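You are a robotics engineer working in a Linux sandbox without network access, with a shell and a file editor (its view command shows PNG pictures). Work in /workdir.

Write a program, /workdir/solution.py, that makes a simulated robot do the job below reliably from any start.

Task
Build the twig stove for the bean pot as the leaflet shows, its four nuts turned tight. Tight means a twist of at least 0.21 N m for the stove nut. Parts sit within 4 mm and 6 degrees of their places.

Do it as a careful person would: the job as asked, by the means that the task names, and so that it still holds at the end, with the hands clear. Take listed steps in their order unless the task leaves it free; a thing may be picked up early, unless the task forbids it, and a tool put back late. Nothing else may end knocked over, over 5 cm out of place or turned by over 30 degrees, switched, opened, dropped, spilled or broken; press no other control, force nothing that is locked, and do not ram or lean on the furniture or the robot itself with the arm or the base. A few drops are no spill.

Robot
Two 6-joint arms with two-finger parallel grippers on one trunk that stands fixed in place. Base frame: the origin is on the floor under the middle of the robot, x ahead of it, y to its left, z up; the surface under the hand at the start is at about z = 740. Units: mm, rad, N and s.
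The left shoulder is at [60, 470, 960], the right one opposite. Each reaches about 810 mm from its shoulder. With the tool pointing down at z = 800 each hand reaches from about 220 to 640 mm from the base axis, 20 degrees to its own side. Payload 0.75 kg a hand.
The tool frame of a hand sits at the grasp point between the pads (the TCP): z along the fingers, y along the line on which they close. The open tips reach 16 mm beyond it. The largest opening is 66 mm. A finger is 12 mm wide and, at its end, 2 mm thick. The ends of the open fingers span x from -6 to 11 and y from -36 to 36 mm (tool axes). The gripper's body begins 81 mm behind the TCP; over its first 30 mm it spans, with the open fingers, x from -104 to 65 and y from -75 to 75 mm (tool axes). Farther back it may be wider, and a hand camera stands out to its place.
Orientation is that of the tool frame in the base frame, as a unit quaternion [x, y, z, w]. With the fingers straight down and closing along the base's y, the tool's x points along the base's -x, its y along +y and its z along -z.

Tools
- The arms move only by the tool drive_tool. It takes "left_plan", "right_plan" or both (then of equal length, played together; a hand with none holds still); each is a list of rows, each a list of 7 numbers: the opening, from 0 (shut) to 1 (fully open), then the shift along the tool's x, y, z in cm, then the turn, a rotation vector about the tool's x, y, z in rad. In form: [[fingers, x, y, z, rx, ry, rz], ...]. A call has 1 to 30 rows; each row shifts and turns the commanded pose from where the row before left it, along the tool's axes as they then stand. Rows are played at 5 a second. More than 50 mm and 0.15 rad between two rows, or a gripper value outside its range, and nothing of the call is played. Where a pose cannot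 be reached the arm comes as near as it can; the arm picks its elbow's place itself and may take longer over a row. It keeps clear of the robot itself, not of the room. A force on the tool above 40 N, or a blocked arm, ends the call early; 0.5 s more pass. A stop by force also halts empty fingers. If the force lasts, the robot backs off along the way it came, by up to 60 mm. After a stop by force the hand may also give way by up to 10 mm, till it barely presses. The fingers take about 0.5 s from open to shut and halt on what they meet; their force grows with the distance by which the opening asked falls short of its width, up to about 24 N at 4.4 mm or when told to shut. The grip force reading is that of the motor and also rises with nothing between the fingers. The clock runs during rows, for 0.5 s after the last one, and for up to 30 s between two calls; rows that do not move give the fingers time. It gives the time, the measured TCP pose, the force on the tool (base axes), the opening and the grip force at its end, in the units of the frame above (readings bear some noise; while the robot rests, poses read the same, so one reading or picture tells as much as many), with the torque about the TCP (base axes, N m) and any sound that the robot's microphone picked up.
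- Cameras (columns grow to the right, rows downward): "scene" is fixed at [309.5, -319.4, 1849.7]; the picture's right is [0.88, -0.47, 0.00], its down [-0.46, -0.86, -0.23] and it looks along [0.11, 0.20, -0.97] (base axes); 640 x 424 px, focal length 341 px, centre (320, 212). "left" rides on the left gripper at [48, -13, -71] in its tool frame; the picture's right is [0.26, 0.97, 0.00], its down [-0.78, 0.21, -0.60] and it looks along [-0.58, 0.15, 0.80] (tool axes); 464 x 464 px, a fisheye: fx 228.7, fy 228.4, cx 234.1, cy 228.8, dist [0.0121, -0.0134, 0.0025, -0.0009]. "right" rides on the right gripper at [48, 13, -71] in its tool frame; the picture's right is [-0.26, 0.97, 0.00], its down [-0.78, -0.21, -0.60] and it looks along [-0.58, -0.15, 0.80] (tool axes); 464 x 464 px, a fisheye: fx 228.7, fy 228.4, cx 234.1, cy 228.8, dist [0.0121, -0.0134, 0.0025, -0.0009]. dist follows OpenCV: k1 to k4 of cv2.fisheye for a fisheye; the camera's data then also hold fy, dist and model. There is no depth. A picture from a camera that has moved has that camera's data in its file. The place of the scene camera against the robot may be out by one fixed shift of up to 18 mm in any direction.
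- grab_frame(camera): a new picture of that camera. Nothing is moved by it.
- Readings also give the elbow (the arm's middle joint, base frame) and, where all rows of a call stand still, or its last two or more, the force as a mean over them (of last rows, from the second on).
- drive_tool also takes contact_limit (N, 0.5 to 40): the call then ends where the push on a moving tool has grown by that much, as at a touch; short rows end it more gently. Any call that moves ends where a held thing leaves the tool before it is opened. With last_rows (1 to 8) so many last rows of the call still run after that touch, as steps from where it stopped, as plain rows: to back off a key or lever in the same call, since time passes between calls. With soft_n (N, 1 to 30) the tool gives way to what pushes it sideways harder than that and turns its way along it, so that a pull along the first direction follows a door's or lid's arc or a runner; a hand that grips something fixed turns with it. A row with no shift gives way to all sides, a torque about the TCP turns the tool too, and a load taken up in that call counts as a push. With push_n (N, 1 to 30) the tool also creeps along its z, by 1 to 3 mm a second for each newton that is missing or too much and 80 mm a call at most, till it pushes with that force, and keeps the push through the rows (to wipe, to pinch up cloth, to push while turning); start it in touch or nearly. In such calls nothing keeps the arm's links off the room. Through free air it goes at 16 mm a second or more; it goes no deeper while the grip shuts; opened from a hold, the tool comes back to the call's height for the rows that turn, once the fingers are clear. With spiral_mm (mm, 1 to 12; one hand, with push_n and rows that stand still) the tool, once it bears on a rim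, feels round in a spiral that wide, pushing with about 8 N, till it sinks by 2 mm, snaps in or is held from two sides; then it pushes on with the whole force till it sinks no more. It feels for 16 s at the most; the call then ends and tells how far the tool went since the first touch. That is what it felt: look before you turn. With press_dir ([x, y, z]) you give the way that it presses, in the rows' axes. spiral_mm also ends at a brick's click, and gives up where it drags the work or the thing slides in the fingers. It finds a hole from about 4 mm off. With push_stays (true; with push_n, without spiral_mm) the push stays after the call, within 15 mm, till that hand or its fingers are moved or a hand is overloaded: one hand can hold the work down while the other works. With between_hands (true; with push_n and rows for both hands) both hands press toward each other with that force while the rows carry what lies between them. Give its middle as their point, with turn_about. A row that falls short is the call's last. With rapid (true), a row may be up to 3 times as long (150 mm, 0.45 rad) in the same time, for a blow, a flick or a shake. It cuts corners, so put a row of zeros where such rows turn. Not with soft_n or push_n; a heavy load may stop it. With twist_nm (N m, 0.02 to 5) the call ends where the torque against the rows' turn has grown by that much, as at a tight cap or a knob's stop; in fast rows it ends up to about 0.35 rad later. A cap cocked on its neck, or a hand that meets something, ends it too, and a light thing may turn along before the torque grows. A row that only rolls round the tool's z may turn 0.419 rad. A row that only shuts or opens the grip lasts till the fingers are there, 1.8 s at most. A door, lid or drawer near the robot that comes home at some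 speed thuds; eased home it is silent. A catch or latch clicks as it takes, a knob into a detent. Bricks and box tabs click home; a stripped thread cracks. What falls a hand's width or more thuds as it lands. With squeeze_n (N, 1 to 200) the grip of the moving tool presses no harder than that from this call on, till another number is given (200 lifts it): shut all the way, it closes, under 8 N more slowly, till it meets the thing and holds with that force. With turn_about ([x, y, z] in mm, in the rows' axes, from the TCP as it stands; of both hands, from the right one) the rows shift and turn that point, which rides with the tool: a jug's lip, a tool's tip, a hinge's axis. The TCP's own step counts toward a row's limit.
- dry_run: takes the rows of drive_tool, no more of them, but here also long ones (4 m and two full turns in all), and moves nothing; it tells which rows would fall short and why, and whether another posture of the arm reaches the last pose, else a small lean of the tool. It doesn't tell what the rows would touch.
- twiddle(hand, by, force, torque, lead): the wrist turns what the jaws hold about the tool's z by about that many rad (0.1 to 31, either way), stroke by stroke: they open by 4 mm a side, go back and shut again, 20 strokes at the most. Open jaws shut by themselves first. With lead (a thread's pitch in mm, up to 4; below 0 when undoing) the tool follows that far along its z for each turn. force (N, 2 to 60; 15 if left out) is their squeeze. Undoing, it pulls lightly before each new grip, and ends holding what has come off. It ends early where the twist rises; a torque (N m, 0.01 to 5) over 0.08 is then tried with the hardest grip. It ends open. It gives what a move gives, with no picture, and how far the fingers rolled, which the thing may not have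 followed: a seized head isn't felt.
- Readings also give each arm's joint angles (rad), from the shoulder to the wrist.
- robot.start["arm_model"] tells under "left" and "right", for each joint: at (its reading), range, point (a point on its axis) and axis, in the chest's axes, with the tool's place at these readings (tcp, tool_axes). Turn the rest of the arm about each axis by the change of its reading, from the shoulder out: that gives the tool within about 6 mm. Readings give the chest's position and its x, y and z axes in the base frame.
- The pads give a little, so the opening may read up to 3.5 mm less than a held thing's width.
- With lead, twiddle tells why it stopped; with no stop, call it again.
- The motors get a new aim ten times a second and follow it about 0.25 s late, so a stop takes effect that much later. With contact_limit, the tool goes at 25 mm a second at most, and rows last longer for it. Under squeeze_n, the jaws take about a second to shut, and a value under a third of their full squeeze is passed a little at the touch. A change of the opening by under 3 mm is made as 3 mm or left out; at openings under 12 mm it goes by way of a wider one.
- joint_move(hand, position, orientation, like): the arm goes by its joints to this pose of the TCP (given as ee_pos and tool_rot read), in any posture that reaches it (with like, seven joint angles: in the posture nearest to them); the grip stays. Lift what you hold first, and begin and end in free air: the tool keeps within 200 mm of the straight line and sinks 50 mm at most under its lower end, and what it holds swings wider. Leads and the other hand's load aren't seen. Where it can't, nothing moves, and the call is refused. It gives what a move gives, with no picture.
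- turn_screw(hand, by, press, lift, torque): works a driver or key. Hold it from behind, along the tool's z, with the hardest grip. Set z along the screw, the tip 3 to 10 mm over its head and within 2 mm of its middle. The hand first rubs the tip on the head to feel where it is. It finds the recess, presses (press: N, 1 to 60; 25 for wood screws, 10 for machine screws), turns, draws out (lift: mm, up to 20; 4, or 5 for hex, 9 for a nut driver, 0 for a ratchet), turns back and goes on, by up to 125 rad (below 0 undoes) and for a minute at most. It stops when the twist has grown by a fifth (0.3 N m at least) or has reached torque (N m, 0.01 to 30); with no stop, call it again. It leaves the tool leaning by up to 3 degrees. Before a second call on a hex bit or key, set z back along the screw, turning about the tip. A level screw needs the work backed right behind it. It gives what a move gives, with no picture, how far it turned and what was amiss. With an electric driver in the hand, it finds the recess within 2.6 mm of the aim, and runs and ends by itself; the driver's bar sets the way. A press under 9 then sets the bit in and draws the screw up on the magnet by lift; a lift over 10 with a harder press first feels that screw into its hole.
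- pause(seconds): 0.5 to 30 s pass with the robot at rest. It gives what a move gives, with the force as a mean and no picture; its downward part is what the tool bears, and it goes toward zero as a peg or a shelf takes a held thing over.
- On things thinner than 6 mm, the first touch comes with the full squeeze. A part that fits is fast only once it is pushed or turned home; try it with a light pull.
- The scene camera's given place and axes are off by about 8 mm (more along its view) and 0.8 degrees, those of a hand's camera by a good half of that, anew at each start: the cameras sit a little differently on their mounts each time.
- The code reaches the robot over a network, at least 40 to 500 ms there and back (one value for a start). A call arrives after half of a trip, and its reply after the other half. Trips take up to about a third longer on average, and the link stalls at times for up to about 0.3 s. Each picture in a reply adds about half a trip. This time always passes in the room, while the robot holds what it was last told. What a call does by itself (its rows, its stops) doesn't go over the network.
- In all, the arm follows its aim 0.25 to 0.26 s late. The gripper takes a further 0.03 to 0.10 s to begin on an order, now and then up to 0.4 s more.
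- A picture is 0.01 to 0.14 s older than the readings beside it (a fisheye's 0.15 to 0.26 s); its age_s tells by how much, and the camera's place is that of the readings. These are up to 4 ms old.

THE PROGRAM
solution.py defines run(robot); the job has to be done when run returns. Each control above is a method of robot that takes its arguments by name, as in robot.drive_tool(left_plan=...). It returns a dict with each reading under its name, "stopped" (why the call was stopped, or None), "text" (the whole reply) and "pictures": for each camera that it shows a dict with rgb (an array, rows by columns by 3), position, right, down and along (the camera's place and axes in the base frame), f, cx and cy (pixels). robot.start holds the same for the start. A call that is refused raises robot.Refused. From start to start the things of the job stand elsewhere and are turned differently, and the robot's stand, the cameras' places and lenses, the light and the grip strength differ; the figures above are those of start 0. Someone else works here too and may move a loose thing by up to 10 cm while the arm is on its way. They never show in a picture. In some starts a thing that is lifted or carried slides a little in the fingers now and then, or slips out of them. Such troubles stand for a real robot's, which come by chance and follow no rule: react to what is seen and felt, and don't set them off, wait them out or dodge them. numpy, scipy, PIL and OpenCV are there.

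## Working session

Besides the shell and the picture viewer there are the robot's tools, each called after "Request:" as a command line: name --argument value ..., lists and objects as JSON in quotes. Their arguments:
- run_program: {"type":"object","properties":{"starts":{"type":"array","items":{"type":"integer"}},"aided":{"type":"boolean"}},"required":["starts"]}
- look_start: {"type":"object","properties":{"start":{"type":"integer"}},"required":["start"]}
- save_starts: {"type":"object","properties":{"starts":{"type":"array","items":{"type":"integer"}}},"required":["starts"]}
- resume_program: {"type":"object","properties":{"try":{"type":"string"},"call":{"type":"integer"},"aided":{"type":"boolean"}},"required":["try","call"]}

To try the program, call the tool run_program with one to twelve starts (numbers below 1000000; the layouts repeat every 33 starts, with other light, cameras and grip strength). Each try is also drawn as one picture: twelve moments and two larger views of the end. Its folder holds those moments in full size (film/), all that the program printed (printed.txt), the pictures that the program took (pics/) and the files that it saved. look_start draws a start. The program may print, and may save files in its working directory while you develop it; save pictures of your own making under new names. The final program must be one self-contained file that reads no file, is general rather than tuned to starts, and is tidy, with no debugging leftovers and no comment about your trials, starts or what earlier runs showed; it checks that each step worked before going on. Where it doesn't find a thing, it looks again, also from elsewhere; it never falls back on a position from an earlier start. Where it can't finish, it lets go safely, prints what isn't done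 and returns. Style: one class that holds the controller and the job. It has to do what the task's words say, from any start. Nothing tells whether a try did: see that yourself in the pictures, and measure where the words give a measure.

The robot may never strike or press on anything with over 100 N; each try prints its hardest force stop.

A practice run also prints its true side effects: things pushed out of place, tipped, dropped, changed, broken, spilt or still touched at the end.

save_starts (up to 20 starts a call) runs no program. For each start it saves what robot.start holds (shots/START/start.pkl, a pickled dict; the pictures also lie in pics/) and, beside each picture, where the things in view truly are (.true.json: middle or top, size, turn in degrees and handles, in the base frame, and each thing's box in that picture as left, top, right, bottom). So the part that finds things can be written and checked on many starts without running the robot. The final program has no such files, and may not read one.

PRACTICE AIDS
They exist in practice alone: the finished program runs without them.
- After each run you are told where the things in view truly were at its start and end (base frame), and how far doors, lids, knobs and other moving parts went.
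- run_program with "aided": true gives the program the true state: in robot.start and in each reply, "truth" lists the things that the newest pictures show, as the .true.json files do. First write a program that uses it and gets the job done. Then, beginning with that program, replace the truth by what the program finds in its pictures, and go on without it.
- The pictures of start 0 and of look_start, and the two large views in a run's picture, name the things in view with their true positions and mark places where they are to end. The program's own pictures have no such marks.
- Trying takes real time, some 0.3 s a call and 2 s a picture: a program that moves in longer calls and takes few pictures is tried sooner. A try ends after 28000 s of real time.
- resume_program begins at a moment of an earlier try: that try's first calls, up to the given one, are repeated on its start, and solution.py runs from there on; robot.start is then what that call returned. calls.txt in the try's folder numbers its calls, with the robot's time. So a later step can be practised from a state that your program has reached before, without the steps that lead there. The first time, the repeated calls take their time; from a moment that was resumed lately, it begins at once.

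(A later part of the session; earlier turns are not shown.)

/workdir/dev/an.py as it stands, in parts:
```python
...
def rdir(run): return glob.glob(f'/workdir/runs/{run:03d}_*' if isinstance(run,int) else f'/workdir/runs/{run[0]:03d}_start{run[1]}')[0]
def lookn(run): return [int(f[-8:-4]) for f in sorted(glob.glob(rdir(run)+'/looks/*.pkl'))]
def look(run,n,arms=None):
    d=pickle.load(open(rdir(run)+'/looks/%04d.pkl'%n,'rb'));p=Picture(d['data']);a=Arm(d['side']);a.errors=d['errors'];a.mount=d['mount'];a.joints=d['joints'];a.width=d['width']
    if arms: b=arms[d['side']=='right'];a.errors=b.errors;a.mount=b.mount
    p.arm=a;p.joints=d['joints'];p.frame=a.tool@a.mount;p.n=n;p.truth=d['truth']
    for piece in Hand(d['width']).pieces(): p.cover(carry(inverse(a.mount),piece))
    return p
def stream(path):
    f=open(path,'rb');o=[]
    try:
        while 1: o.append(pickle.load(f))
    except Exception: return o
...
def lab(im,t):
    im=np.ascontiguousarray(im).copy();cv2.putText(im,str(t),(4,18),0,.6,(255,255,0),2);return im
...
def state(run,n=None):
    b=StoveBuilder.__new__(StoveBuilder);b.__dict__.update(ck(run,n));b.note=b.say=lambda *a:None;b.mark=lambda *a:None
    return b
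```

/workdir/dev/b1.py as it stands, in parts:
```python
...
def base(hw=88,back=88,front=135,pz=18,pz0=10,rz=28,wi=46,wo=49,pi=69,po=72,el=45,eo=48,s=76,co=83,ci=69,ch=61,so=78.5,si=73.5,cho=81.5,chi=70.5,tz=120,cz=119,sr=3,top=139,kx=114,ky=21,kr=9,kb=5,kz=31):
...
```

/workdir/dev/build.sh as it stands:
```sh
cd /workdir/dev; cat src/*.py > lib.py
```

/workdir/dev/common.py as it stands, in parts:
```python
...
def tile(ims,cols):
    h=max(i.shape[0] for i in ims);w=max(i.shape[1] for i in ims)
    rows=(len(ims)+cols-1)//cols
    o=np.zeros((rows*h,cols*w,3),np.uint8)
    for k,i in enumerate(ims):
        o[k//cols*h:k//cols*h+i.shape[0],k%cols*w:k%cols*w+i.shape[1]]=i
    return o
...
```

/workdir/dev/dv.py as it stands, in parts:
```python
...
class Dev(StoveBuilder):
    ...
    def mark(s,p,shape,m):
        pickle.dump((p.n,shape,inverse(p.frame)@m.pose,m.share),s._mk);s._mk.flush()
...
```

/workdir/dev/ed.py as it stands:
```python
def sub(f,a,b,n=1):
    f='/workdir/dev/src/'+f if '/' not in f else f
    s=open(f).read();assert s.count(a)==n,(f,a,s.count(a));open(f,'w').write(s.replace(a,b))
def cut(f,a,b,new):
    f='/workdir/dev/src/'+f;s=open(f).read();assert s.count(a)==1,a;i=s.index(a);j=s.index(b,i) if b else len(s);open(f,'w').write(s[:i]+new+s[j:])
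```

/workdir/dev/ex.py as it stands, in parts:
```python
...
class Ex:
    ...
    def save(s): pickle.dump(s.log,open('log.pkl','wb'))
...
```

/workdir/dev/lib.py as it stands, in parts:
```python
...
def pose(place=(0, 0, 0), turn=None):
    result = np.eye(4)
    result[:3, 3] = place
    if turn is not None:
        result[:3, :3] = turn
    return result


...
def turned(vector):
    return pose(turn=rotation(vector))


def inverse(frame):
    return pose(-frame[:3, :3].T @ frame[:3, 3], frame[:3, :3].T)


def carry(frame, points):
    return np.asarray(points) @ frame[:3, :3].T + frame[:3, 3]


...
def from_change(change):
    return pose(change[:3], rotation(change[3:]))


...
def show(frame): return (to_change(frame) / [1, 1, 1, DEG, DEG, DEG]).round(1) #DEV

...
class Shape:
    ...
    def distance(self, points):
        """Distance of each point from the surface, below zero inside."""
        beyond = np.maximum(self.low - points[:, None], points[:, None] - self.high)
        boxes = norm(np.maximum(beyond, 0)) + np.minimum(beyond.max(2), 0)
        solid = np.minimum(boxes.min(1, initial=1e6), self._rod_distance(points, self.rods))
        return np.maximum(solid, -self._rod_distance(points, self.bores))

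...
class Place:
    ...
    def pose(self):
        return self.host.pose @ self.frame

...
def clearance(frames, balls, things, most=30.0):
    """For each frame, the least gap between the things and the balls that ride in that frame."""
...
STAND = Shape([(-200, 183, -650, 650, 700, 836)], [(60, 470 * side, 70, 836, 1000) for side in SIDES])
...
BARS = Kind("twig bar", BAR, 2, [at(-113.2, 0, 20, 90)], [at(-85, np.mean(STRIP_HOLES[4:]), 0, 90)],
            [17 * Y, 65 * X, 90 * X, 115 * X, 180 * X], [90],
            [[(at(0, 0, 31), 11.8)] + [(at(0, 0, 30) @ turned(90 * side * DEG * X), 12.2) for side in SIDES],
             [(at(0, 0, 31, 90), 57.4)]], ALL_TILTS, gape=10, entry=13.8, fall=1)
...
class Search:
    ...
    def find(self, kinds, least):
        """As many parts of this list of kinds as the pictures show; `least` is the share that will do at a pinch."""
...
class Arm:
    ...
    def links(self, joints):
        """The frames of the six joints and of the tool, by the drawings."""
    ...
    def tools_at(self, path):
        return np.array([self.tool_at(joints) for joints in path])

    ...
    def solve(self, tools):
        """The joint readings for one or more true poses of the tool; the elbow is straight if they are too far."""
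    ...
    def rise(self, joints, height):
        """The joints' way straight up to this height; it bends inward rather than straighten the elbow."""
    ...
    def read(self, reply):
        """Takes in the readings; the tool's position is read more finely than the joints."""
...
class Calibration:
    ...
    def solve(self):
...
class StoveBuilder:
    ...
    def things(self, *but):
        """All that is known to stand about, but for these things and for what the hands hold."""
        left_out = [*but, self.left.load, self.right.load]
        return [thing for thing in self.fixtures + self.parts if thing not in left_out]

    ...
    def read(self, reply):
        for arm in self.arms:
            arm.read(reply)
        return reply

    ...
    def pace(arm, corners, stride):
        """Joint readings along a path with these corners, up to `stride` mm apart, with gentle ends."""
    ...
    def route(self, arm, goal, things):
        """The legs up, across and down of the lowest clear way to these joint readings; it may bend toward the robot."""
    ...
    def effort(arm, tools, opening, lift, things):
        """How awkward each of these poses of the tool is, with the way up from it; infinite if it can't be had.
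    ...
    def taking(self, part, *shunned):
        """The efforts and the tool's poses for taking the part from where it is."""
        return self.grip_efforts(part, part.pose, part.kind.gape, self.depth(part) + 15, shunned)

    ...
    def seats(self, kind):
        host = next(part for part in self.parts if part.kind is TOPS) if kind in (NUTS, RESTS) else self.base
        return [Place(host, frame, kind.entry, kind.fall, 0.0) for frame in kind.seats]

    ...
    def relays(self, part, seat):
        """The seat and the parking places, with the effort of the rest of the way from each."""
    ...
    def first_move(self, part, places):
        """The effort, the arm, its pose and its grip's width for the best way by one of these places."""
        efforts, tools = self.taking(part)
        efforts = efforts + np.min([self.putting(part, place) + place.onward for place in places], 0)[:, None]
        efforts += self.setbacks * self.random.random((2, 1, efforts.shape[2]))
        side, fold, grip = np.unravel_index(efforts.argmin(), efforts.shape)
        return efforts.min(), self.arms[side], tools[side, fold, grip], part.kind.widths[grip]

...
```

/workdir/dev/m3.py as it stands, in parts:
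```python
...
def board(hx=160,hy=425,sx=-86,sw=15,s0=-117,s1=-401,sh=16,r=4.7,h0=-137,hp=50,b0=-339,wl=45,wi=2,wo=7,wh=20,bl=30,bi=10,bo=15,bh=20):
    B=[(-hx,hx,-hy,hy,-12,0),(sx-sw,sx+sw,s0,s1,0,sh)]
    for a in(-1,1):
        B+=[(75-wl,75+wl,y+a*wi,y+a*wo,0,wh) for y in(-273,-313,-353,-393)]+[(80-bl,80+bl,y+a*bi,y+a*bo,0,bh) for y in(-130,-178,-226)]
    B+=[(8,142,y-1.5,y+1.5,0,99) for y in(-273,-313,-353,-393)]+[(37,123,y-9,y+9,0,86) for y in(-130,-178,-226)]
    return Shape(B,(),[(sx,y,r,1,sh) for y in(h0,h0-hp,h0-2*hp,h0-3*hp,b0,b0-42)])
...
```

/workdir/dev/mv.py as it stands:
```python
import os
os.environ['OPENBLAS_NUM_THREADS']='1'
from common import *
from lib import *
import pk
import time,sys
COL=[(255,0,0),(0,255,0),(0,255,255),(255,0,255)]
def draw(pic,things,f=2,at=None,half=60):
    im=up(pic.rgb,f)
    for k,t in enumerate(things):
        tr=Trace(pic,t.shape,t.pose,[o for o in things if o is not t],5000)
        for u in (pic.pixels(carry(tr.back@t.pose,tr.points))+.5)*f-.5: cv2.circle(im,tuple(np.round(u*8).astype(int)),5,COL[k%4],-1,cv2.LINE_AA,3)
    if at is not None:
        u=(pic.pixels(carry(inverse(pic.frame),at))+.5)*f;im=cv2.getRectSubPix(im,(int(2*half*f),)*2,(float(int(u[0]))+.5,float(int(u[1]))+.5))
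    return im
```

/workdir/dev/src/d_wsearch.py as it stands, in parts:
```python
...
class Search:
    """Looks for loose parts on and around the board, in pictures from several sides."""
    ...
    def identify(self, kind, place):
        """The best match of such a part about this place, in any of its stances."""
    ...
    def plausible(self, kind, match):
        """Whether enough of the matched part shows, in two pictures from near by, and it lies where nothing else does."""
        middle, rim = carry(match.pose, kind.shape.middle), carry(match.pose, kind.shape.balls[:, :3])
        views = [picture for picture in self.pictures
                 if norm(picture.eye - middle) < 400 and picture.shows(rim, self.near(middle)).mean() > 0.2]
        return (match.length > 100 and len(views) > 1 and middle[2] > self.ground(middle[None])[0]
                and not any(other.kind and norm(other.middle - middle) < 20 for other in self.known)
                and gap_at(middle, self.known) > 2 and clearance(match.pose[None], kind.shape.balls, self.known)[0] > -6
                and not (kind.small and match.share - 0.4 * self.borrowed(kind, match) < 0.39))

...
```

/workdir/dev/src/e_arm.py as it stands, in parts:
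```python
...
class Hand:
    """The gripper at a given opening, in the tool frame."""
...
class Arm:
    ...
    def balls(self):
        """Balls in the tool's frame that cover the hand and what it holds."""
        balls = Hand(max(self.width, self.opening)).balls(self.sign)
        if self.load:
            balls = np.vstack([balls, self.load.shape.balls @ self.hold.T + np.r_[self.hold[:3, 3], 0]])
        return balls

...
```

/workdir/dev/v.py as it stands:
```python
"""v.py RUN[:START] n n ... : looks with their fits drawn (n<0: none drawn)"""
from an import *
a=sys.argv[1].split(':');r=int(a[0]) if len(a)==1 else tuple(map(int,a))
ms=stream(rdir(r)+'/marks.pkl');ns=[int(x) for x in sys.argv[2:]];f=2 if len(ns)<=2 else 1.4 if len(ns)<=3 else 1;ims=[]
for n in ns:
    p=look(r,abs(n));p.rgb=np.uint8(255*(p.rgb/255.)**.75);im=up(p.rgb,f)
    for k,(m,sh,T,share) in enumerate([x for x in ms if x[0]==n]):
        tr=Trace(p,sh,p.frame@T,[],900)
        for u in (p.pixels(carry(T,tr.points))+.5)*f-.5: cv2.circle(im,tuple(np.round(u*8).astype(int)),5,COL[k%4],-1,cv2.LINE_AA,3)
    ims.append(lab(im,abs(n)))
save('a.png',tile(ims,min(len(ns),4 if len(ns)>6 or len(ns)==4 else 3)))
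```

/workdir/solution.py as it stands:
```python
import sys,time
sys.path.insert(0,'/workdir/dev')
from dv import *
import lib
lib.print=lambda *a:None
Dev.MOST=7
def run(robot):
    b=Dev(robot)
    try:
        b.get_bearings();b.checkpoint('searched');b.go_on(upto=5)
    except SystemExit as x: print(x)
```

```bash
cd /workdir/dev; grep "^\[38 \|^\[48 " ../runs/058_start107/log.txt | cut -c1-500; cat > /tmp/e.py <<'E'
from an import *
r=(58,107)
b=state(r,37)
print(show(b.base.pose),show(b.board.pose),b.right.elbow_room)
rs={n:(k,kw,rep) for n,k,kw,rep in stream(rdir(r)+'/replies.pkl')}
mv=dict(stream(rdir(r)+'/moves.pkl'))
a=b.right
for n in (38,48):
    prev=max(k for k in mv if k<n)
    T=a.links(mv[prev][1][0])[-1]
    e=a.errors;a.errors=np.zeros(10)
    for i,row in enumerate(rs[n][1]['right_plan']):
        T=T@from_change(np.array(row[1:])*[10,10,10,1,1,1])
        j=a.solve(T);L=a.links(j)
        if i>17: print(n,i+1,T[:3,3].round(),j.round(2),'elbow',L[2][:3,3].round(),'wrist',L[4][:3,3].round(),T[:3,2].round(2),T[:3,0].round(2))
    a.errors=e
E
python - < /tmp/e.py
```

```text
[38 91] TEXT stops so far: 1, the hardest at 52 N / stopped in row 25 (right hand): the force on the tool passed its limit at 52 N (the readings are from after the stop); the commanded pose is now the measured one
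[38 91] SETBACK stopped in row 25 (right hand): the force on the tool passed its limit at 52 N (the readings are from after the stop); the commanded pose is now the measured one
[48 119] TEXT stops so far: 2, the hardest at 52 N / stopped in row 25 (right hand): the force on the tool passed its limit at 48 N (the readings are from after the stop); the commanded pose is now the measured one
[48 119] SETBACK stopped in row 25 (right hand): the force on the tool passed its limit at 48 N (the readings are from after the stop); the commanded pose is now the measured one
[443.5 -11.5 752.2   0.1   0.    0.5] [383.1 -12.4 751.8   0.   -0.1   0.4] 38
38 19 [ 389. -119.  897.] [ 0.84  0.5   1.4  -0.05  1.23 -1.17] elbow [ 191. -324. 1194.] wrist [ 381. -113. 1096.] [ 0.04 -0.03 -1.  ] [ 0.44 -0.9   0.04]
38 20 [379. -99. 889.] [ 0.88  0.54  1.37 -0.05  1.23 -1.24] elbow [ 190. -312. 1187.] wrist [ 370.  -93. 1089.] [ 0.04 -0.03 -1.  ] [ 0.54 -0.84  0.05]
38 21 [367. -80. 882.] [ 0.93  0.57  1.33 -0.06  1.23 -1.31] elbow [ 188. -300. 1180.] wrist [ 358.  -73. 1081.] [ 0.04 -0.03 -1.  ] [ 0.63 -0.78  0.05]
38 22 [355. -60. 874.] [ 0.97  0.61  1.3  -0.06  1.23 -1.38] elbow [ 185. -288. 1172.] wrist [ 345.  -54. 1073.] [ 0.05 -0.03 -1.  ] [ 0.71 -0.7   0.06]
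38 23 [341. -42. 865.] [ 1.01  0.65  1.26 -0.06  1.23 -1.44] elbow [ 181. -276. 1163.] wrist [ 331.  -36. 1065.] [ 0.05 -0.03 -1.  ] [ 0.79 -0.62  0.06]
38 24 [326. -24. 857.] [ 1.06  0.68  1.22 -0.07  1.23 -1.51] elbow [ 176. -265. 1155.] wrist [ 315.  -18. 1056.] [ 0.05 -0.03 -1.  ] [ 0.85 -0.52  0.06]
38 25 [310.  -7. 848.] [ 1.1   0.72  1.19 -0.07  1.23 -1.58] elbow [ 170. -254. 1146.] wrist [ 299.   -1. 1047.] [ 0.06 -0.03 -1.  ] [ 0.9  -0.42  0.06]
38 26 [293.   9. 839.] [ 1.14  0.76  1.15 -0.07  1.23 -1.65] elbow [ 163. -243. 1137.] wrist [ 281.   15. 1038.] [ 0.06 -0.03 -1.  ] [ 0.95 -0.32  0.07]
38 27 [274.  24. 830.] [ 1.19  0.79  1.11 -0.07  1.23 -1.72] elbow [ 156. -233. 1128.] wrist [ 262.   30. 1029.] [ 0.06 -0.03 -1.  ] [ 0.97 -0.21  0.07]
38 28 [255.  39. 820.] [ 1.23  0.83  1.08 -0.08  1.24 -1.78] elbow [ 147. -223. 1119.] wrist [ 242.   43. 1019.] [ 0.07 -0.02 -1.  ] [ 0.99 -0.1   0.07]
38 29 [241.  48. 813.] [ 1.26  0.86  1.05 -0.08  1.24 -1.83] elbow [ 141. -217. 1112.] wrist [ 227.   52. 1013.] [ 0.07 -0.02 -1.  ] [ 1.   -0.02  0.07]
38 30 [235.  52. 810.] [ 1.27  0.87  1.04 -0.08  1.24 -1.85] elbow [ 138. -215. 1109.] wrist [ 221.   56. 1010.] [ 0.07 -0.02 -1.  ] [1.   0.01 0.07]
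48 19 [ 390. -119.  896.] [ 0.86  0.49  1.44 -0.12  1.19 -1.12] elbow [ 185. -323. 1198.] wrist [ 368. -109. 1094.] [ 0.11 -0.05 -0.99] [ 0.44 -0.9   0.09]
48 20 [380. -98. 889.] [ 0.91  0.52  1.4  -0.13  1.18 -1.19] elbow [ 184. -312. 1191.] wrist [ 357.  -90. 1087.] [ 0.12 -0.04 -0.99] [ 0.53 -0.84  0.1 ]
48 21 [369. -78. 881.] [ 0.95  0.56  1.37 -0.13  1.18 -1.26] elbow [ 181. -300. 1183.] wrist [ 345.  -71. 1079.] [ 0.12 -0.04 -0.99] [ 0.63 -0.77  0.11]
48 22 [356. -59. 874.] [ 0.99  0.59  1.33 -0.13  1.18 -1.32] elbow [ 178. -288. 1176.] wrist [ 331.  -52. 1072.] [ 0.12 -0.03 -0.99] [ 0.71 -0.7   0.11]
48 23 [342. -40. 866.] [ 1.04  0.63  1.3  -0.14  1.18 -1.39] elbow [ 174. -277. 1168.] wrist [ 317.  -35. 1064.] [ 0.13 -0.03 -0.99] [ 0.78 -0.61  0.12]
48 24 [327. -22. 857.] [ 1.08  0.66  1.27 -0.14  1.18 -1.46] elbow [ 169. -266. 1160.] wrist [ 301.  -18. 1055.] [ 0.13 -0.02 -0.99] [ 0.85 -0.52  0.13]
48 25 [311.  -5. 849.] [ 1.13  0.7   1.23 -0.14  1.17 -1.53] elbow [ 163. -255. 1152.] wrist [ 284.   -1. 1047.] [ 0.14 -0.02 -0.99] [ 0.9  -0.42  0.13]
48 26 [294.  12. 840.] [ 1.17  0.73  1.2  -0.15  1.17 -1.6 ] elbow [ 156. -245. 1143.] wrist [ 266.   14. 1038.] [ 0.14 -0.01 -0.99] [ 0.94 -0.31  0.14]
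48 27 [275.  27. 831.] [ 1.21  0.77  1.16 -0.15  1.17 -1.67] elbow [ 148. -235. 1134.] wrist [ 247.   28. 1029.] [ 0.14 -0.01 -0.99] [ 0.97 -0.2   0.14]
48 28 [256.  42. 822.] [ 1.26  0.8   1.13 -0.15  1.17 -1.74] elbow [ 140. -225. 1125.] wrist [ 227.   41. 1020.] [ 0.15  0.   -0.99] [ 0.99 -0.09  0.15]
48 29 [242.  51. 815.] [ 1.29  0.83  1.1  -0.15  1.17 -1.79] elbow [ 133. -219. 1119.] wrist [ 212.   50. 1013.] [ 0.15  0.01 -0.99] [ 0.99 -0.01  0.15]
48 30 [235.  55. 813.] [ 1.3   0.84  1.09 -0.15  1.17 -1.81] elbow [ 130. -217. 1116.] wrist [ 206.   54. 1010.] [ 0.15  0.01 -0.99] [0.99 0.02 0.15]
```

```bash
cd /workdir/dev; cat > /tmp/e.py <<'E'
from an import *
r=(58,107)
b=state(r,37)
a=b.right;a.opening=22
goal=np.array([1.27,0.87,1.04,-0.08,1.24,-1.85])
balls=a.balls();things=b.things()
ends=a.tools_at([a.rise(j,1000)[-1] for j in (a.target,goal)])
print(ends[:,:3,3],[clearance(ends,balls,[t]).round(1) for t in things[:6]])
up,across,down=b.route(a,goal,things)
T=a.tools_at(b.pace(a,across,15))
print(T[:,:3,3].round()[::3],clearance(T,balls,things).round())
E
python - < /tmp/e.py; git -C /workdir log --oneline 2>/dev/null | head -3
```

```text
[[ 355.14 -450.26  995.7 ]
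 [ 236.01   40.49 1000.  ]] [array([30., 30.]), array([30., 30.]), array([30., 30.]), array([30., 30.]), array([30., 30.]), array([30., 30.])]
[[ 356. -449.  967.]
 [ 366. -436.  967.]
 [ 376. -420.  965.]
 [ 385. -403.  964.]
 [ 394. -385.  961.]
 [ 401. -366.  959.]
 [ 407. -347.  955.]
 [ 412. -326.  952.]
 [ 416. -305.  947.]
 [ 418. -283.  943.]
 [ 419. -261.  937.]
 [ 418. -238.  932.]
 [ 415. -215.  926.]
 [ 411. -192.  919.]
 [ 406. -169.  912.]
 [ 398. -146.  905.]
 [ 389. -124.  897.]
 [ 379. -101.  889.]
 [ 366.  -80.  880.]
 [ 353.  -58.  871.]
 [ 337.  -38.  862.]
 [ 320.  -18.  853.]
 [ 302.    0.  843.]
 [ 282.   18.  832.]
 [ 261.   34.  822.]
 [ 241.   48.  812.]] [30. 30. 30. 30. 30. 30. 30. 30. 30. 30. 30. 30. 30. 30. 30. 30. 30. 30. 30. 30. 30. 30. 30. 30. 30. 30. 30. 30. 30. 30. 30. 30. 30. 30. 30. 30. 30. 30. 30. 30. 30. 30. 30. 30. 30. 30. 30. 30. 30.
 30. 27. 22. 19. 20. 20. 20. 21. 24. 27. 30. 30. 30. 30. 26. 21. 21. 22. 26. 30. 30. 30. 30. 30. 30. 30. 30. 30.]
```

```bash
cd /workdir/dev; cat >> /tmp/e.py <<'E'
print(b.base in things,[t.shape.bounds.round().tolist() for t in things[:6]])
t=T[54];print(t.round(2));c=carry(t,balls[:,:3]);print(c[:3]);print(carry(inverse(b.base.pose),c[:3]),b.base.shape.distance(carry(inverse(b.base.pose),c)).min())
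print(b.base.pose.round(2))
E
python - < /tmp/e.py | tail -18; python v.py 58:107 -20 -43 -46
```

```text
 [ 261.   34.  822.]
 [ 241.   48.  812.]] [30. 30. 30. 30. 30. 30. 30. 30. 30. 30. 30. 30. 30. 30. 30. 30. 30. 30. 30. 30. 30. 30. 30. 30. 30. 30. 30. 30. 30. 30. 30. 30. 30. 30. 30. 30. 30. 30. 30. 30. 30. 30. 30. 30. 30. 30. 30. 30. 30.
 30. 27. 22. 19. 20. 20. 20. 21. 24. 27. 30. 30. 30. 30. 26. 21. 21. 22. 26. 30. 30. 30. 30. 30. 30. 30. 30. 30.]
True [[[180.0, -900.0, 700.0], [1000.0, 900.0, 740.0]], [[-200.0, -650.0, 700.0], [183.0, 650.0, 1000.0]], [[-160.0, -425.0, -12.0], [160.0, 425.0, 20.0]], [[-134.0, -87.0, 10.0], [87.0, 87.0, 139.0]], [[180.0, -40.0, -12.0], [650.0, 540.0, 203.0]], [[-300.0, -700.0, 0.0], [1000.0, -545.0, 1800.0]]]
[[  0.66  -0.75  -0.01 366.46]
 [ -0.75  -0.66   0.   -79.5 ]
 [ -0.01   0.01  -1.   880.36]
 [  0.     0.     0.     1.  ]]
[[397.64 -63.6  864.1 ]
 [394.72 -60.24 864.14]
 [391.8  -56.88 864.18]]
[[-46.27 -51.57 111.95]
 [-49.16 -48.19 111.99]
 [-52.06 -44.81 112.02]] 21.168192177589674
[[  1.    -0.01   0.   443.48]
 [  0.01   1.    -0.   -11.51]
 [ -0.     0.     1.   752.22]
 [  0.     0.     0.     1.  ]]
```

View /workdir/view/a.png

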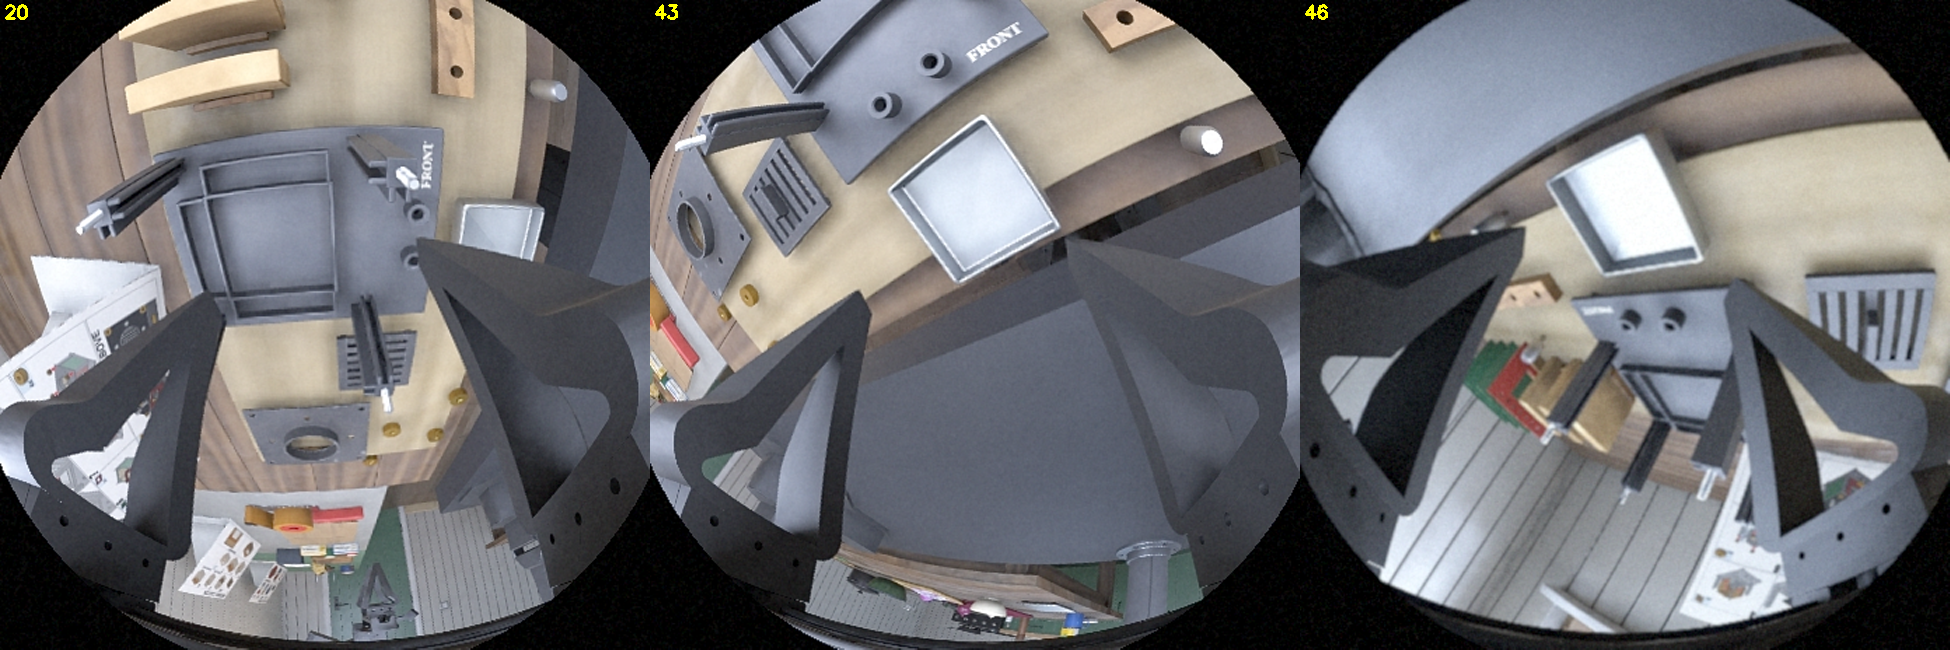

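```bash
cd /workdir/dev; cat > /tmp/e.py <<'E'
from ed import sub, cut
sub('e_arm.py','''        """Balls in the tool's frame that cover the hand and what it holds."""
        balls = Hand(max(self.width, self.opening)).balls(self.sign)
''','''        """Balls in the tool's frame that cover the hand, the gap between its fingers, and what it holds."""
        widest = max(self.width, self.opening)
        balls = np.unique(np.vstack([Hand(widest / part).balls(self.sign) for part in (1, 3)]), axis=0)
''')
sub('d_wsearch.py','''        return (match.length > 100 and len(views) > 1''','''        solids = [thing for thing in self.known if thing.shape is not STAND]
        return (match.length > 100 and len(views) > 1''')
sub('d_wsearch.py','clearance(match.pose[None], kind.shape.balls, self.known)[0] > -6','clearance(match.pose[None], kind.shape.balls, solids)[0] > -6')
E
python - < /tmp/e.py; sh build.sh; cat > /tmp/e.py <<'E'
from an import *
b=state((58,107),799)
bar=[p for p in b.parts if p.kind.name=='twig bar'][0]
ps=[look((58,107),n) for n in (806,808)]
s=Search(ps,b.board,b.things(bar))
m=s.identify(BARS,np.array([204.,-338,753]))
print(m.share,s.plausible(BARS,m));bar.pose=m.pose;b.step=BARS
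e,t=b.taking(bar);print(e.min((1,2)))
print(b.first_move(bar,b.relays(bar,b.seats(BARS)[0]))[0])
E
python - < /tmp/e.py
```

```text
0.7893426095207643 True
[inf inf]
inf
```

```bash
cd /workdir/dev; cat >> /tmp/e.py <<'E'
import time
k=BARS;th=b.things(bar)
for a,c in itertools.product((0,-20,20,-35,35),(0,-20,20)):
    t0=time.time()
    skew=pose(PINCH)@turned(DEG*(a*X+c*Z))@pose(-PINCH)
    o=[]
    for w in np.unique(k.widths):
        tools=(bar.pose@k.folds[:,None]@k.grips[k.widths==w]@skew).reshape(-1,4,4)
        o+=[b.effort(b.right,tools.copy(),min(w+2*g,66),30,th).min().round(1) for g in (10,5)]
    print(a,c,np.array(o),round(time.time()-t0,2))
E
python - < /tmp/e.py; grep -h "no hand can take" -B1 /workdir/runs/0[3-5]*/log.txt | grep -c SETBACK; grep -l "no hand can take" /workdir/runs/0[3-5]*/log.txt | while read f; do echo $f $(grep "no hand can take" $f | sed 's/.*take the//' | sort | uniq -c); done
```

```text
0.7893426095207643 True
[inf inf]
inf
0 0 [inf inf inf inf inf inf] 0.03
0 -20 [inf inf inf inf inf inf] 0.03
0 20 [inf inf inf inf inf inf] 0.03
-20 0 [inf inf inf inf inf inf] 0.03
-20 -20 [inf inf inf inf inf inf] 0.04
-20 20 [inf inf inf inf inf inf] 0.04
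20 0 [inf inf inf inf inf inf] 0.03
20 -20 [inf inf inf inf inf inf] 0.03
20 20 [inf inf inf inf inf inf] 0.03
-35 0 [inf inf inf inf inf inf] 0.04
-35 -20 [ inf  inf  inf 18.4  inf  inf] 0.04
-35 20 [inf inf inf inf inf inf] 0.04
35 0 [inf inf inf inf inf inf] 0.04
35 -20 [inf inf 6.6 2.6 inf inf] 0.04
35 20 [inf inf inf inf inf inf] 0.04
60
/workdir/runs/046_start34/log.txt 7 fire brick to its place 1 twig bar to its place
/workdir/runs/046_start61/log.txt 3 fire brick to its place
/workdir/runs/049_start35/log.txt 8 fire brick to its place
/workdir/runs/049_start61/log.txt 7 fire brick to its place
/workdir/runs/050_start35/log.txt 1 twig bar to its place
/workdir/runs/050_start37/log.txt 2 stove wall to its place
/workdir/runs/051_start42/log.txt 8 ash pan to its place
/workdir/runs/052_start37/log.txt 2 stove nut to its place
/workdir/runs/052_start61/log.txt 1 stove wall to its place
/workdir/runs/055_start103/log.txt 1 stove nut to its place
/workdir/runs/055_start106/log.txt 8 fire grate to its place
/workdir/runs/058_start107/log.txt 1 twig bar to its place
/workdir/runs/058_start109/log.txt 9 stove wall to its place
/workdir/runs/058_start114/log.txt 1 stove wall to its place
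```

```bash
cd /workdir/dev; cat > mk.sh <<'E'
cd /workdir/dev; cat src/*.py | grep -v '#DEV$' | cat -s > /tmp/sol.py
python - <<'P'
import re
s=open('/tmp/sol.py').read()
s=re.sub(r'\n+(?=(class |def |# -----))',r'\n\n\n',s)
s=re.sub(r'(\n# -----[^\n]*)\n+',r'\1\n\n',s)
s=re.sub(r'(\n    [^\n]*)\n\n(?=[A-Z])',lambda m:m.group(1)+('\n\n\n' if not m.group(1).rstrip().endswith(('SIDES]',)) or 'return' in m.group(1) else '\n\n'),s)
s=re.sub(r'\n+(    # ---- )',r'\n\n\1',s)
open('/workdir/solution.py','w').write(s)
P
python -m py_compile /workdir/solution.py && wc /workdir/solution.py && awk 'length>120' /workdir/solution.py | wc -l; grep -n "self.note\|self.say\|self.mark(\|checkpoint\|show(" /workdir/solution.py
E
sh mk.sh; python -m pyflakes /workdir/solution.py 2>&1 | head
```

```text
  2159  14223 115766 /workdir/solution.py
17
python3.13: No module named pyflakes
```

Request:
run_program --starts '[107,120]'

```text
start 107: the program ran to its end; ended at 1715 s after 917 calls; force stops 0; side effects: none; picture: runs/060_start107/film.png
truly, at the start (base frame, mm): stove base middle [418.0, -12.0, 821.0], turned -89.0 degrees; ash pan middle [239.0, 3.0, 763.0], turned 2.0 degrees; fire grate middle [350.0, 152.0, 766.0], turned -89.0 degrees; fire brick middle [463.0, -142.0, 795.0], turned 1.0 degrees; fire brick middle [463.0, -190.0, 795.0], turned 1.0 degrees; fire brick middle [464.0, -238.0, 795.0], turned 1.0 degrees; stove wall middle [460.0, -405.0, 801.0], turned 1.0 degrees; stove wall middle [460.0, -365.0, 801.0], turned 1.0 degrees; stove wall middle [460.0, -325.0, 801.0], turned 1.0 degrees; stove front middle [459.0, -285.0, 801.0], turned 1.0 degrees; stove top middle [438.0, 316.0, 771.0], turned -89.0 degrees; pot rest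 middle [380.0, -226.0, 774.0], turned 45.0 degrees; pot rest middle [216.0, -245.0, 762.0], turned -120.0 degrees; pot rest middle [260.0, -253.0, 774.0], turned -113.0 degrees; pot rest middle [210.0, -151.0, 762.0], turned -55.0 degrees; twig bar middle [221.0, -327.0, 764.0], turned 134.0 degrees
truly, at the end (base frame, mm): stove base middle [418.0, -12.0, 821.0], turned -89.0 degrees; ash pan middle [441.0, -11.0, 783.0], turned 90.0 degrees; fire grate middle [442.0, -12.0, 801.0], turned -90.0 degrees; fire brick middle [501.0, -12.0, 815.0], turned 91.0 degrees; fire brick middle [443.0, -70.0, 815.0], turned -179.0 degrees; stove wall middle [516.0, -12.0, 821.0], turned -89.0 degrees; stove wall middle [443.0, -86.0, 821.0], turned -179.0 degrees; stove wall middle [440.0, 64.0, 821.0], turned 1.0 degrees; stove front middle [366.0, -13.0, 821.0], turned -89.0 degrees; stove top middle [442.0, -10.0, 881.0], turned -89.0 degrees; pot rest middle [442.0, -71.0, 884.0], turned 46.0 degrees; pot rest middle [382.0, -10.0, 884.0], turned 62.0 degrees; pot rest middle [503.0, -9.0, 884.0], turned 150.0 degrees; pot rest middle [442.0, 52.0, 884.0], turned -147.0 degrees; twig bar middle [204.0, -340.0, 752.0], turned 120.0 degrees; stove nut middle [367.0, -87.0, 882.0], turned -100.0 degrees
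Setback: stopped in row 5 (left hand): the held thing left the tool; the commanded pose is now the measured one
Setback: stopped in row 5 (right hand): the held thing left the tool; the commanded pose is now the measured one
Setback: the twig bar has moved
Setback: no hand can take the twig bar to its place
Setback: no hand can take the twig bar to its place
Setback: no hand can take the twig bar to its place
Setback: no hand can take the twig bar to its place
Setback: no hand can take the twig bar to its place
Setback: no hand can take the twig bar to its place
Setback: no hand can take the twig bar to its place
Setback: no hand can take the twig bar to its place
Setback: no hand can take the twig bar to its place
Not fitted: twig bar.

start 120: the program ran to its end; ended at 1764 s after 926 calls; force stops 0; side effects: none; picture: runs/060_start120/film.png
truly, at the start (base frame, mm): stove base middle [457.0, -44.0, 821.0], turned -91.0 degrees; ash pan middle [400.0, 119.0, 763.0], turned -148.0 degrees; fire grate middle [268.0, -24.0, 761.0], turned -178.0 degrees; fire brick middle [498.0, -175.0, 795.0], turned -1.0 degrees; fire brick middle [497.0, -223.0, 795.0], turned -1.0 degrees; fire brick middle [496.0, -271.0, 795.0], turned -1.0 degrees; stove wall middle [488.0, -438.0, 801.0], turned -1.0 degrees; stove wall middle [489.0, -398.0, 801.0], turned -1.0 degrees; stove wall middle [490.0, -358.0, 801.0], turned -1.0 degrees; stove front middle [490.0, -318.0, 801.0], turned -1.0 degrees; stove top middle [487.0, 283.0, 771.0], turned -91.0 degrees; pot rest middle [282.0, -369.0, 774.0], turned 140.0 degrees; pot rest middle [532.0, -501.0, 762.0], turned -151.0 degrees; pot rest middle [380.0, -181.0, 774.0], turned 70.0 degrees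; pot rest middle [279.0, -280.0, 774.0], turned 138.0 degrees; twig bar middle [306.0, -479.0, 764.0], turned -52.0 degrees
truly, at the end (base frame, mm): stove base middle [439.0, -36.0, 821.0], turned -92.0 degrees; ash pan middle [464.0, -36.0, 783.0], turned 179.0 degrees; fire grate middle [464.0, -36.0, 801.0], turned 89.0 degrees; fire brick middle [521.0, -39.0, 815.0], turned 88.0 degrees; fire brick middle [461.0, -97.0, 815.0], turned -2.0 degrees; stove wall middle [461.0, -112.0, 821.0], turned 178.0 degrees; stove front middle [388.0, -34.0, 821.0], turned -92.0 degrees; stove top middle [463.0, -37.0, 881.0], turned 178.0 degrees; pot rest middle [524.0, -39.0, 884.0], turned 30.0 degrees; pot rest middle [466.0, 24.0, 884.0], turned 97.0 degrees; pot rest middle [461.0, -98.0, 884.0], turned 119.0 degrees; pot rest middle [402.0, -35.0, 884.0], turned -44.0 degrees; twig bar middle [349.0, -34.0, 790.0], turned -92.0 degrees; stove nut middle [535.0, -114.0, 882.0], turned -38.0 degrees; stove nut middle [540.0, 36.0, 882.0], turned 130.0 degrees; stove nut middle [390.0, 40.0, 882.0], turned -154.0 degrees
Setback: the fingers did not get the nut on its stud
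Setback: the twig bar has moved
The stove is built.
```

```bash
cd /workdir/runs; for d in 04[4-9]_* 05*_*; do [ -f $d/log.txt ] || continue; n=$(grep -c 'CHECKPOINT fitted' $d/log.txt); s=$(awk '/\* move/{m=$5" "$6} /SETBACK.*left the tool/{print $1"]",m}' $d/log.txt | tr '\n' ' '); f=$(head -1 $d/log.txt | cut -d' ' -f1); echo -n "$d($f,$n) $s; "; done | fold -w 4000
```

```text
044_start36([526,5) ; 045_start36([708,1) ; 046_start34([3,4) ; 046_start35([3,0) ; 046_start37([3,6) [205] stove wall ; 046_start42([3,0) ; 046_start43([3,9) ; 046_start51([3,0) ; 046_start55([3,9) ; 046_start61([3,3) ; 047_start43([370,0) ; 048_start43([370,0) ; 049_start34([3,0) [56] twig bar [98] twig bar [112] ash pan ; 049_start35([3,4) ; 049_start37([3,6) [154] fire brick [377] stove wall ; 049_start42([3,6) [486] stove wall ; 049_start43([3,10) ; 049_start51([3,10) ; 049_start61([3,4) ; 050_start34([3,19) [111] fire grate [493] stove nut ; 050_start35([3,19) ; 050_start37([3,7) [69] ash pan [305] stove wall ; 050_start42([3,9) [372] stove top ; 050_start44([3,19) ; 050_start61([3,4) [283] fire brick [304] fire brick ; 051_start37([3,6) [138] fire brick ; 051_start39([3,7) [128] fire grate [577] stove wall ; 051_start42([3,0) ; 051_start43([3,13) [944] stove nut [964] stove nut ; 051_start55([3,6) [179] fire grate [200] fire grate ; 051_start61([3,5) [303] fire brick ; 052_start37([3,13) ; 052_start42([3,19) [272] stove nut ; 052_start43([3,19) [470] stove nut ; 052_start55([3,9) [147] stove nut [168] stove nut ; 052_start57([3,5) ; 052_start61([3,6) ; 053_start67([3,19) ; 053_start70([3,18) [785] twig bar ; 053_start72([3,19) ; 053_start88([3,19) ; 053_start90([3,19) [505] stove nut ; 053_start94([3,19) ; 054_start88([597,0) ; 055_start101([3,15) [974] pot rest ; 055_start103([3,19) ;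 055_start106([3,1) ; 055_start110([3,19) ; 055_start113([3,19) ; 055_start117([3,19) ; 056_start101([936,0) ; 057_start101([936,0) ; 058_start107([3,18) ; 058_start108([3,19) [57] ash pan [560] stove front ; 058_start109([3,7) [384] stove wall ; 058_start111([3,19) [765] twig bar ; 058_start112([3,19) [884] stove nut [1048] pot rest ; 058_start114([3,6) [807] stove wall [832] stove wall ; 058_start134([3,7) ; 058_start139([3,19) [817] pot rest ; 059_start109([3,9) [108] pot rest ; 059_start112([3,9) [186] fire grate ; 059_start114([3,9) ; 059_start134([3,9) ; 
```

```bash
cd /workdir/dev; cat > /tmp/e.py <<'E'
from an import *
import re
ims=[]
for r,n in [((46,37),205),((49,37),154),((49,37),377),((49,42),486),((50,37),305),((50,42),372),((50,61),283),((50,61),304),((51,37),138),((51,39),577),((51,61),303),((58,108),560),((58,109),384),((58,114),832),((46,34),None),((46,61),None),((49,35),None),((51,42),None)]:
    L=open(rdir(r)+'/log.txt').read().split('\n')
    if n is None:
        n=int([l for l in L if 'no hand can take' in l][-1][1:].split()[0]);ns=[k for k in lookn(r) if k<=n][-1:]
    else:
        l=[l for l in L if l.startswith('[%d '%n) and 'SETBACK' in l][0]
        rs={k:rep for k,_,kw,rep in stream(rdir(r)+'/replies.pkl') if k==n}
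        side='left' if 'left hand' in l else 'right'
        f=[x for x in L if '* found' in x and int(x[1:].split()[0])>n]
        print(r,n,l[l.find('row'):][:7],np.round(rs[n][side+'_ee_pos']),f[0][:110] if f else None)
        ns=[int(f[0][1:].split()[0])] if f else [k for k in lookn(r) if k>n][:1]
    if ns and ns[0] in lookn(r):
        p=look(r,ns[0]);ims.append(lab(cv2.resize(np.uint8(255*(p.rgb[:380,42:422]/255.)**.75),(300,300)),'%d:%d %d'%(*r,ns[0])))
save('a.png',tile(ims,6));print('drawn')
E
python - < /tmp/e.py | tr -s ' '
```

```text
(46, 37) 205 row 7 ( [ 456. -412. 975.] [213 425] * found stove wall 0.24 1860.23 [ 7.1 -12.3 5.2 -3.7 -1.3 0.6]
(49, 37) 154 row 7 ( [ 467. -286. 863.] [162 322] * found fire brick 0.4 828.6 [ -3.5 2.6 -15.1 -0.3 1.2 -0.1]
(49, 37) 377 row 20 [446. -24. 883.] [391 738] * found stove wall 0.6 739.95 [ 3.5 -0.7 -13.3 0.6 -0.6 -5.2]
(49, 42) 486 row 9 ( [468. -70. 939.] [498 912] * found stove wall 0.33 1063.44 [13.6 26.4 -3.3 7.1 -7.3 -0.1]
(50, 37) 305 row 8 ( [ 434. -258. 969.] [313 720] * found stove wall 0.29 1647.7 [-1.8 -8.2 5.8 0.8 0.1 1.8]
(50, 42) 372 row 7 ( [406. -94. 919.] None
(50, 61) 283 row 8 ( [ 591. -110. 865.] [297 652] * found fire brick 0.63 803.24 [ -0.2 -2. -26.2 0.9 -1.4 0.9]
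(50, 61) 304 row 10 [ 585. -110. 864.] [318 705] * found fire brick 0.76 788.6 [ -1.1 -1. -29.2 -0.1 -0.1 1.7]
(51, 37) 138 row 9 ( [ 466. -333. 870.] [146 308] * found fire brick 0.71 668.76 [ -0.7 -1.3 -36.1 0.2 0.8 -1.6]
(51, 39) 577 row 8 ( [ 462. -495. 879.] [585 973] * found stove wall 0.72 680.87 [ -1.8 5.4 -31.1 1.4 1. -0.1]
(51, 61) 303 row 4 ( [378. 150. 908.] [319 668] * found fire brick 0.79 584.63 [ -1.5 4.7 -80.2 0.3 -1. 0.4]
(58, 108) 560 row 7 ( [ 560. -373. 879.] [568 1027] * found stove front 0.57 1846.34 [ -3. -0.9 -26.9 -0.8 0.1 0.2]
(58, 109) 384 row 22 [ 292. -122. 1000.] [399 646] * found stove wall 0.25 1443.56 [-2. 13.1 2.6 -1.2 -0.1 -2.9]
(58, 114) 832 row 6 ( [ 406. 64. 1002.] [848 1363] * found stove wall 0.59 552.58 [ 9.5 -47.9 -118.8 53.1 97. 88.3]
drawn
```

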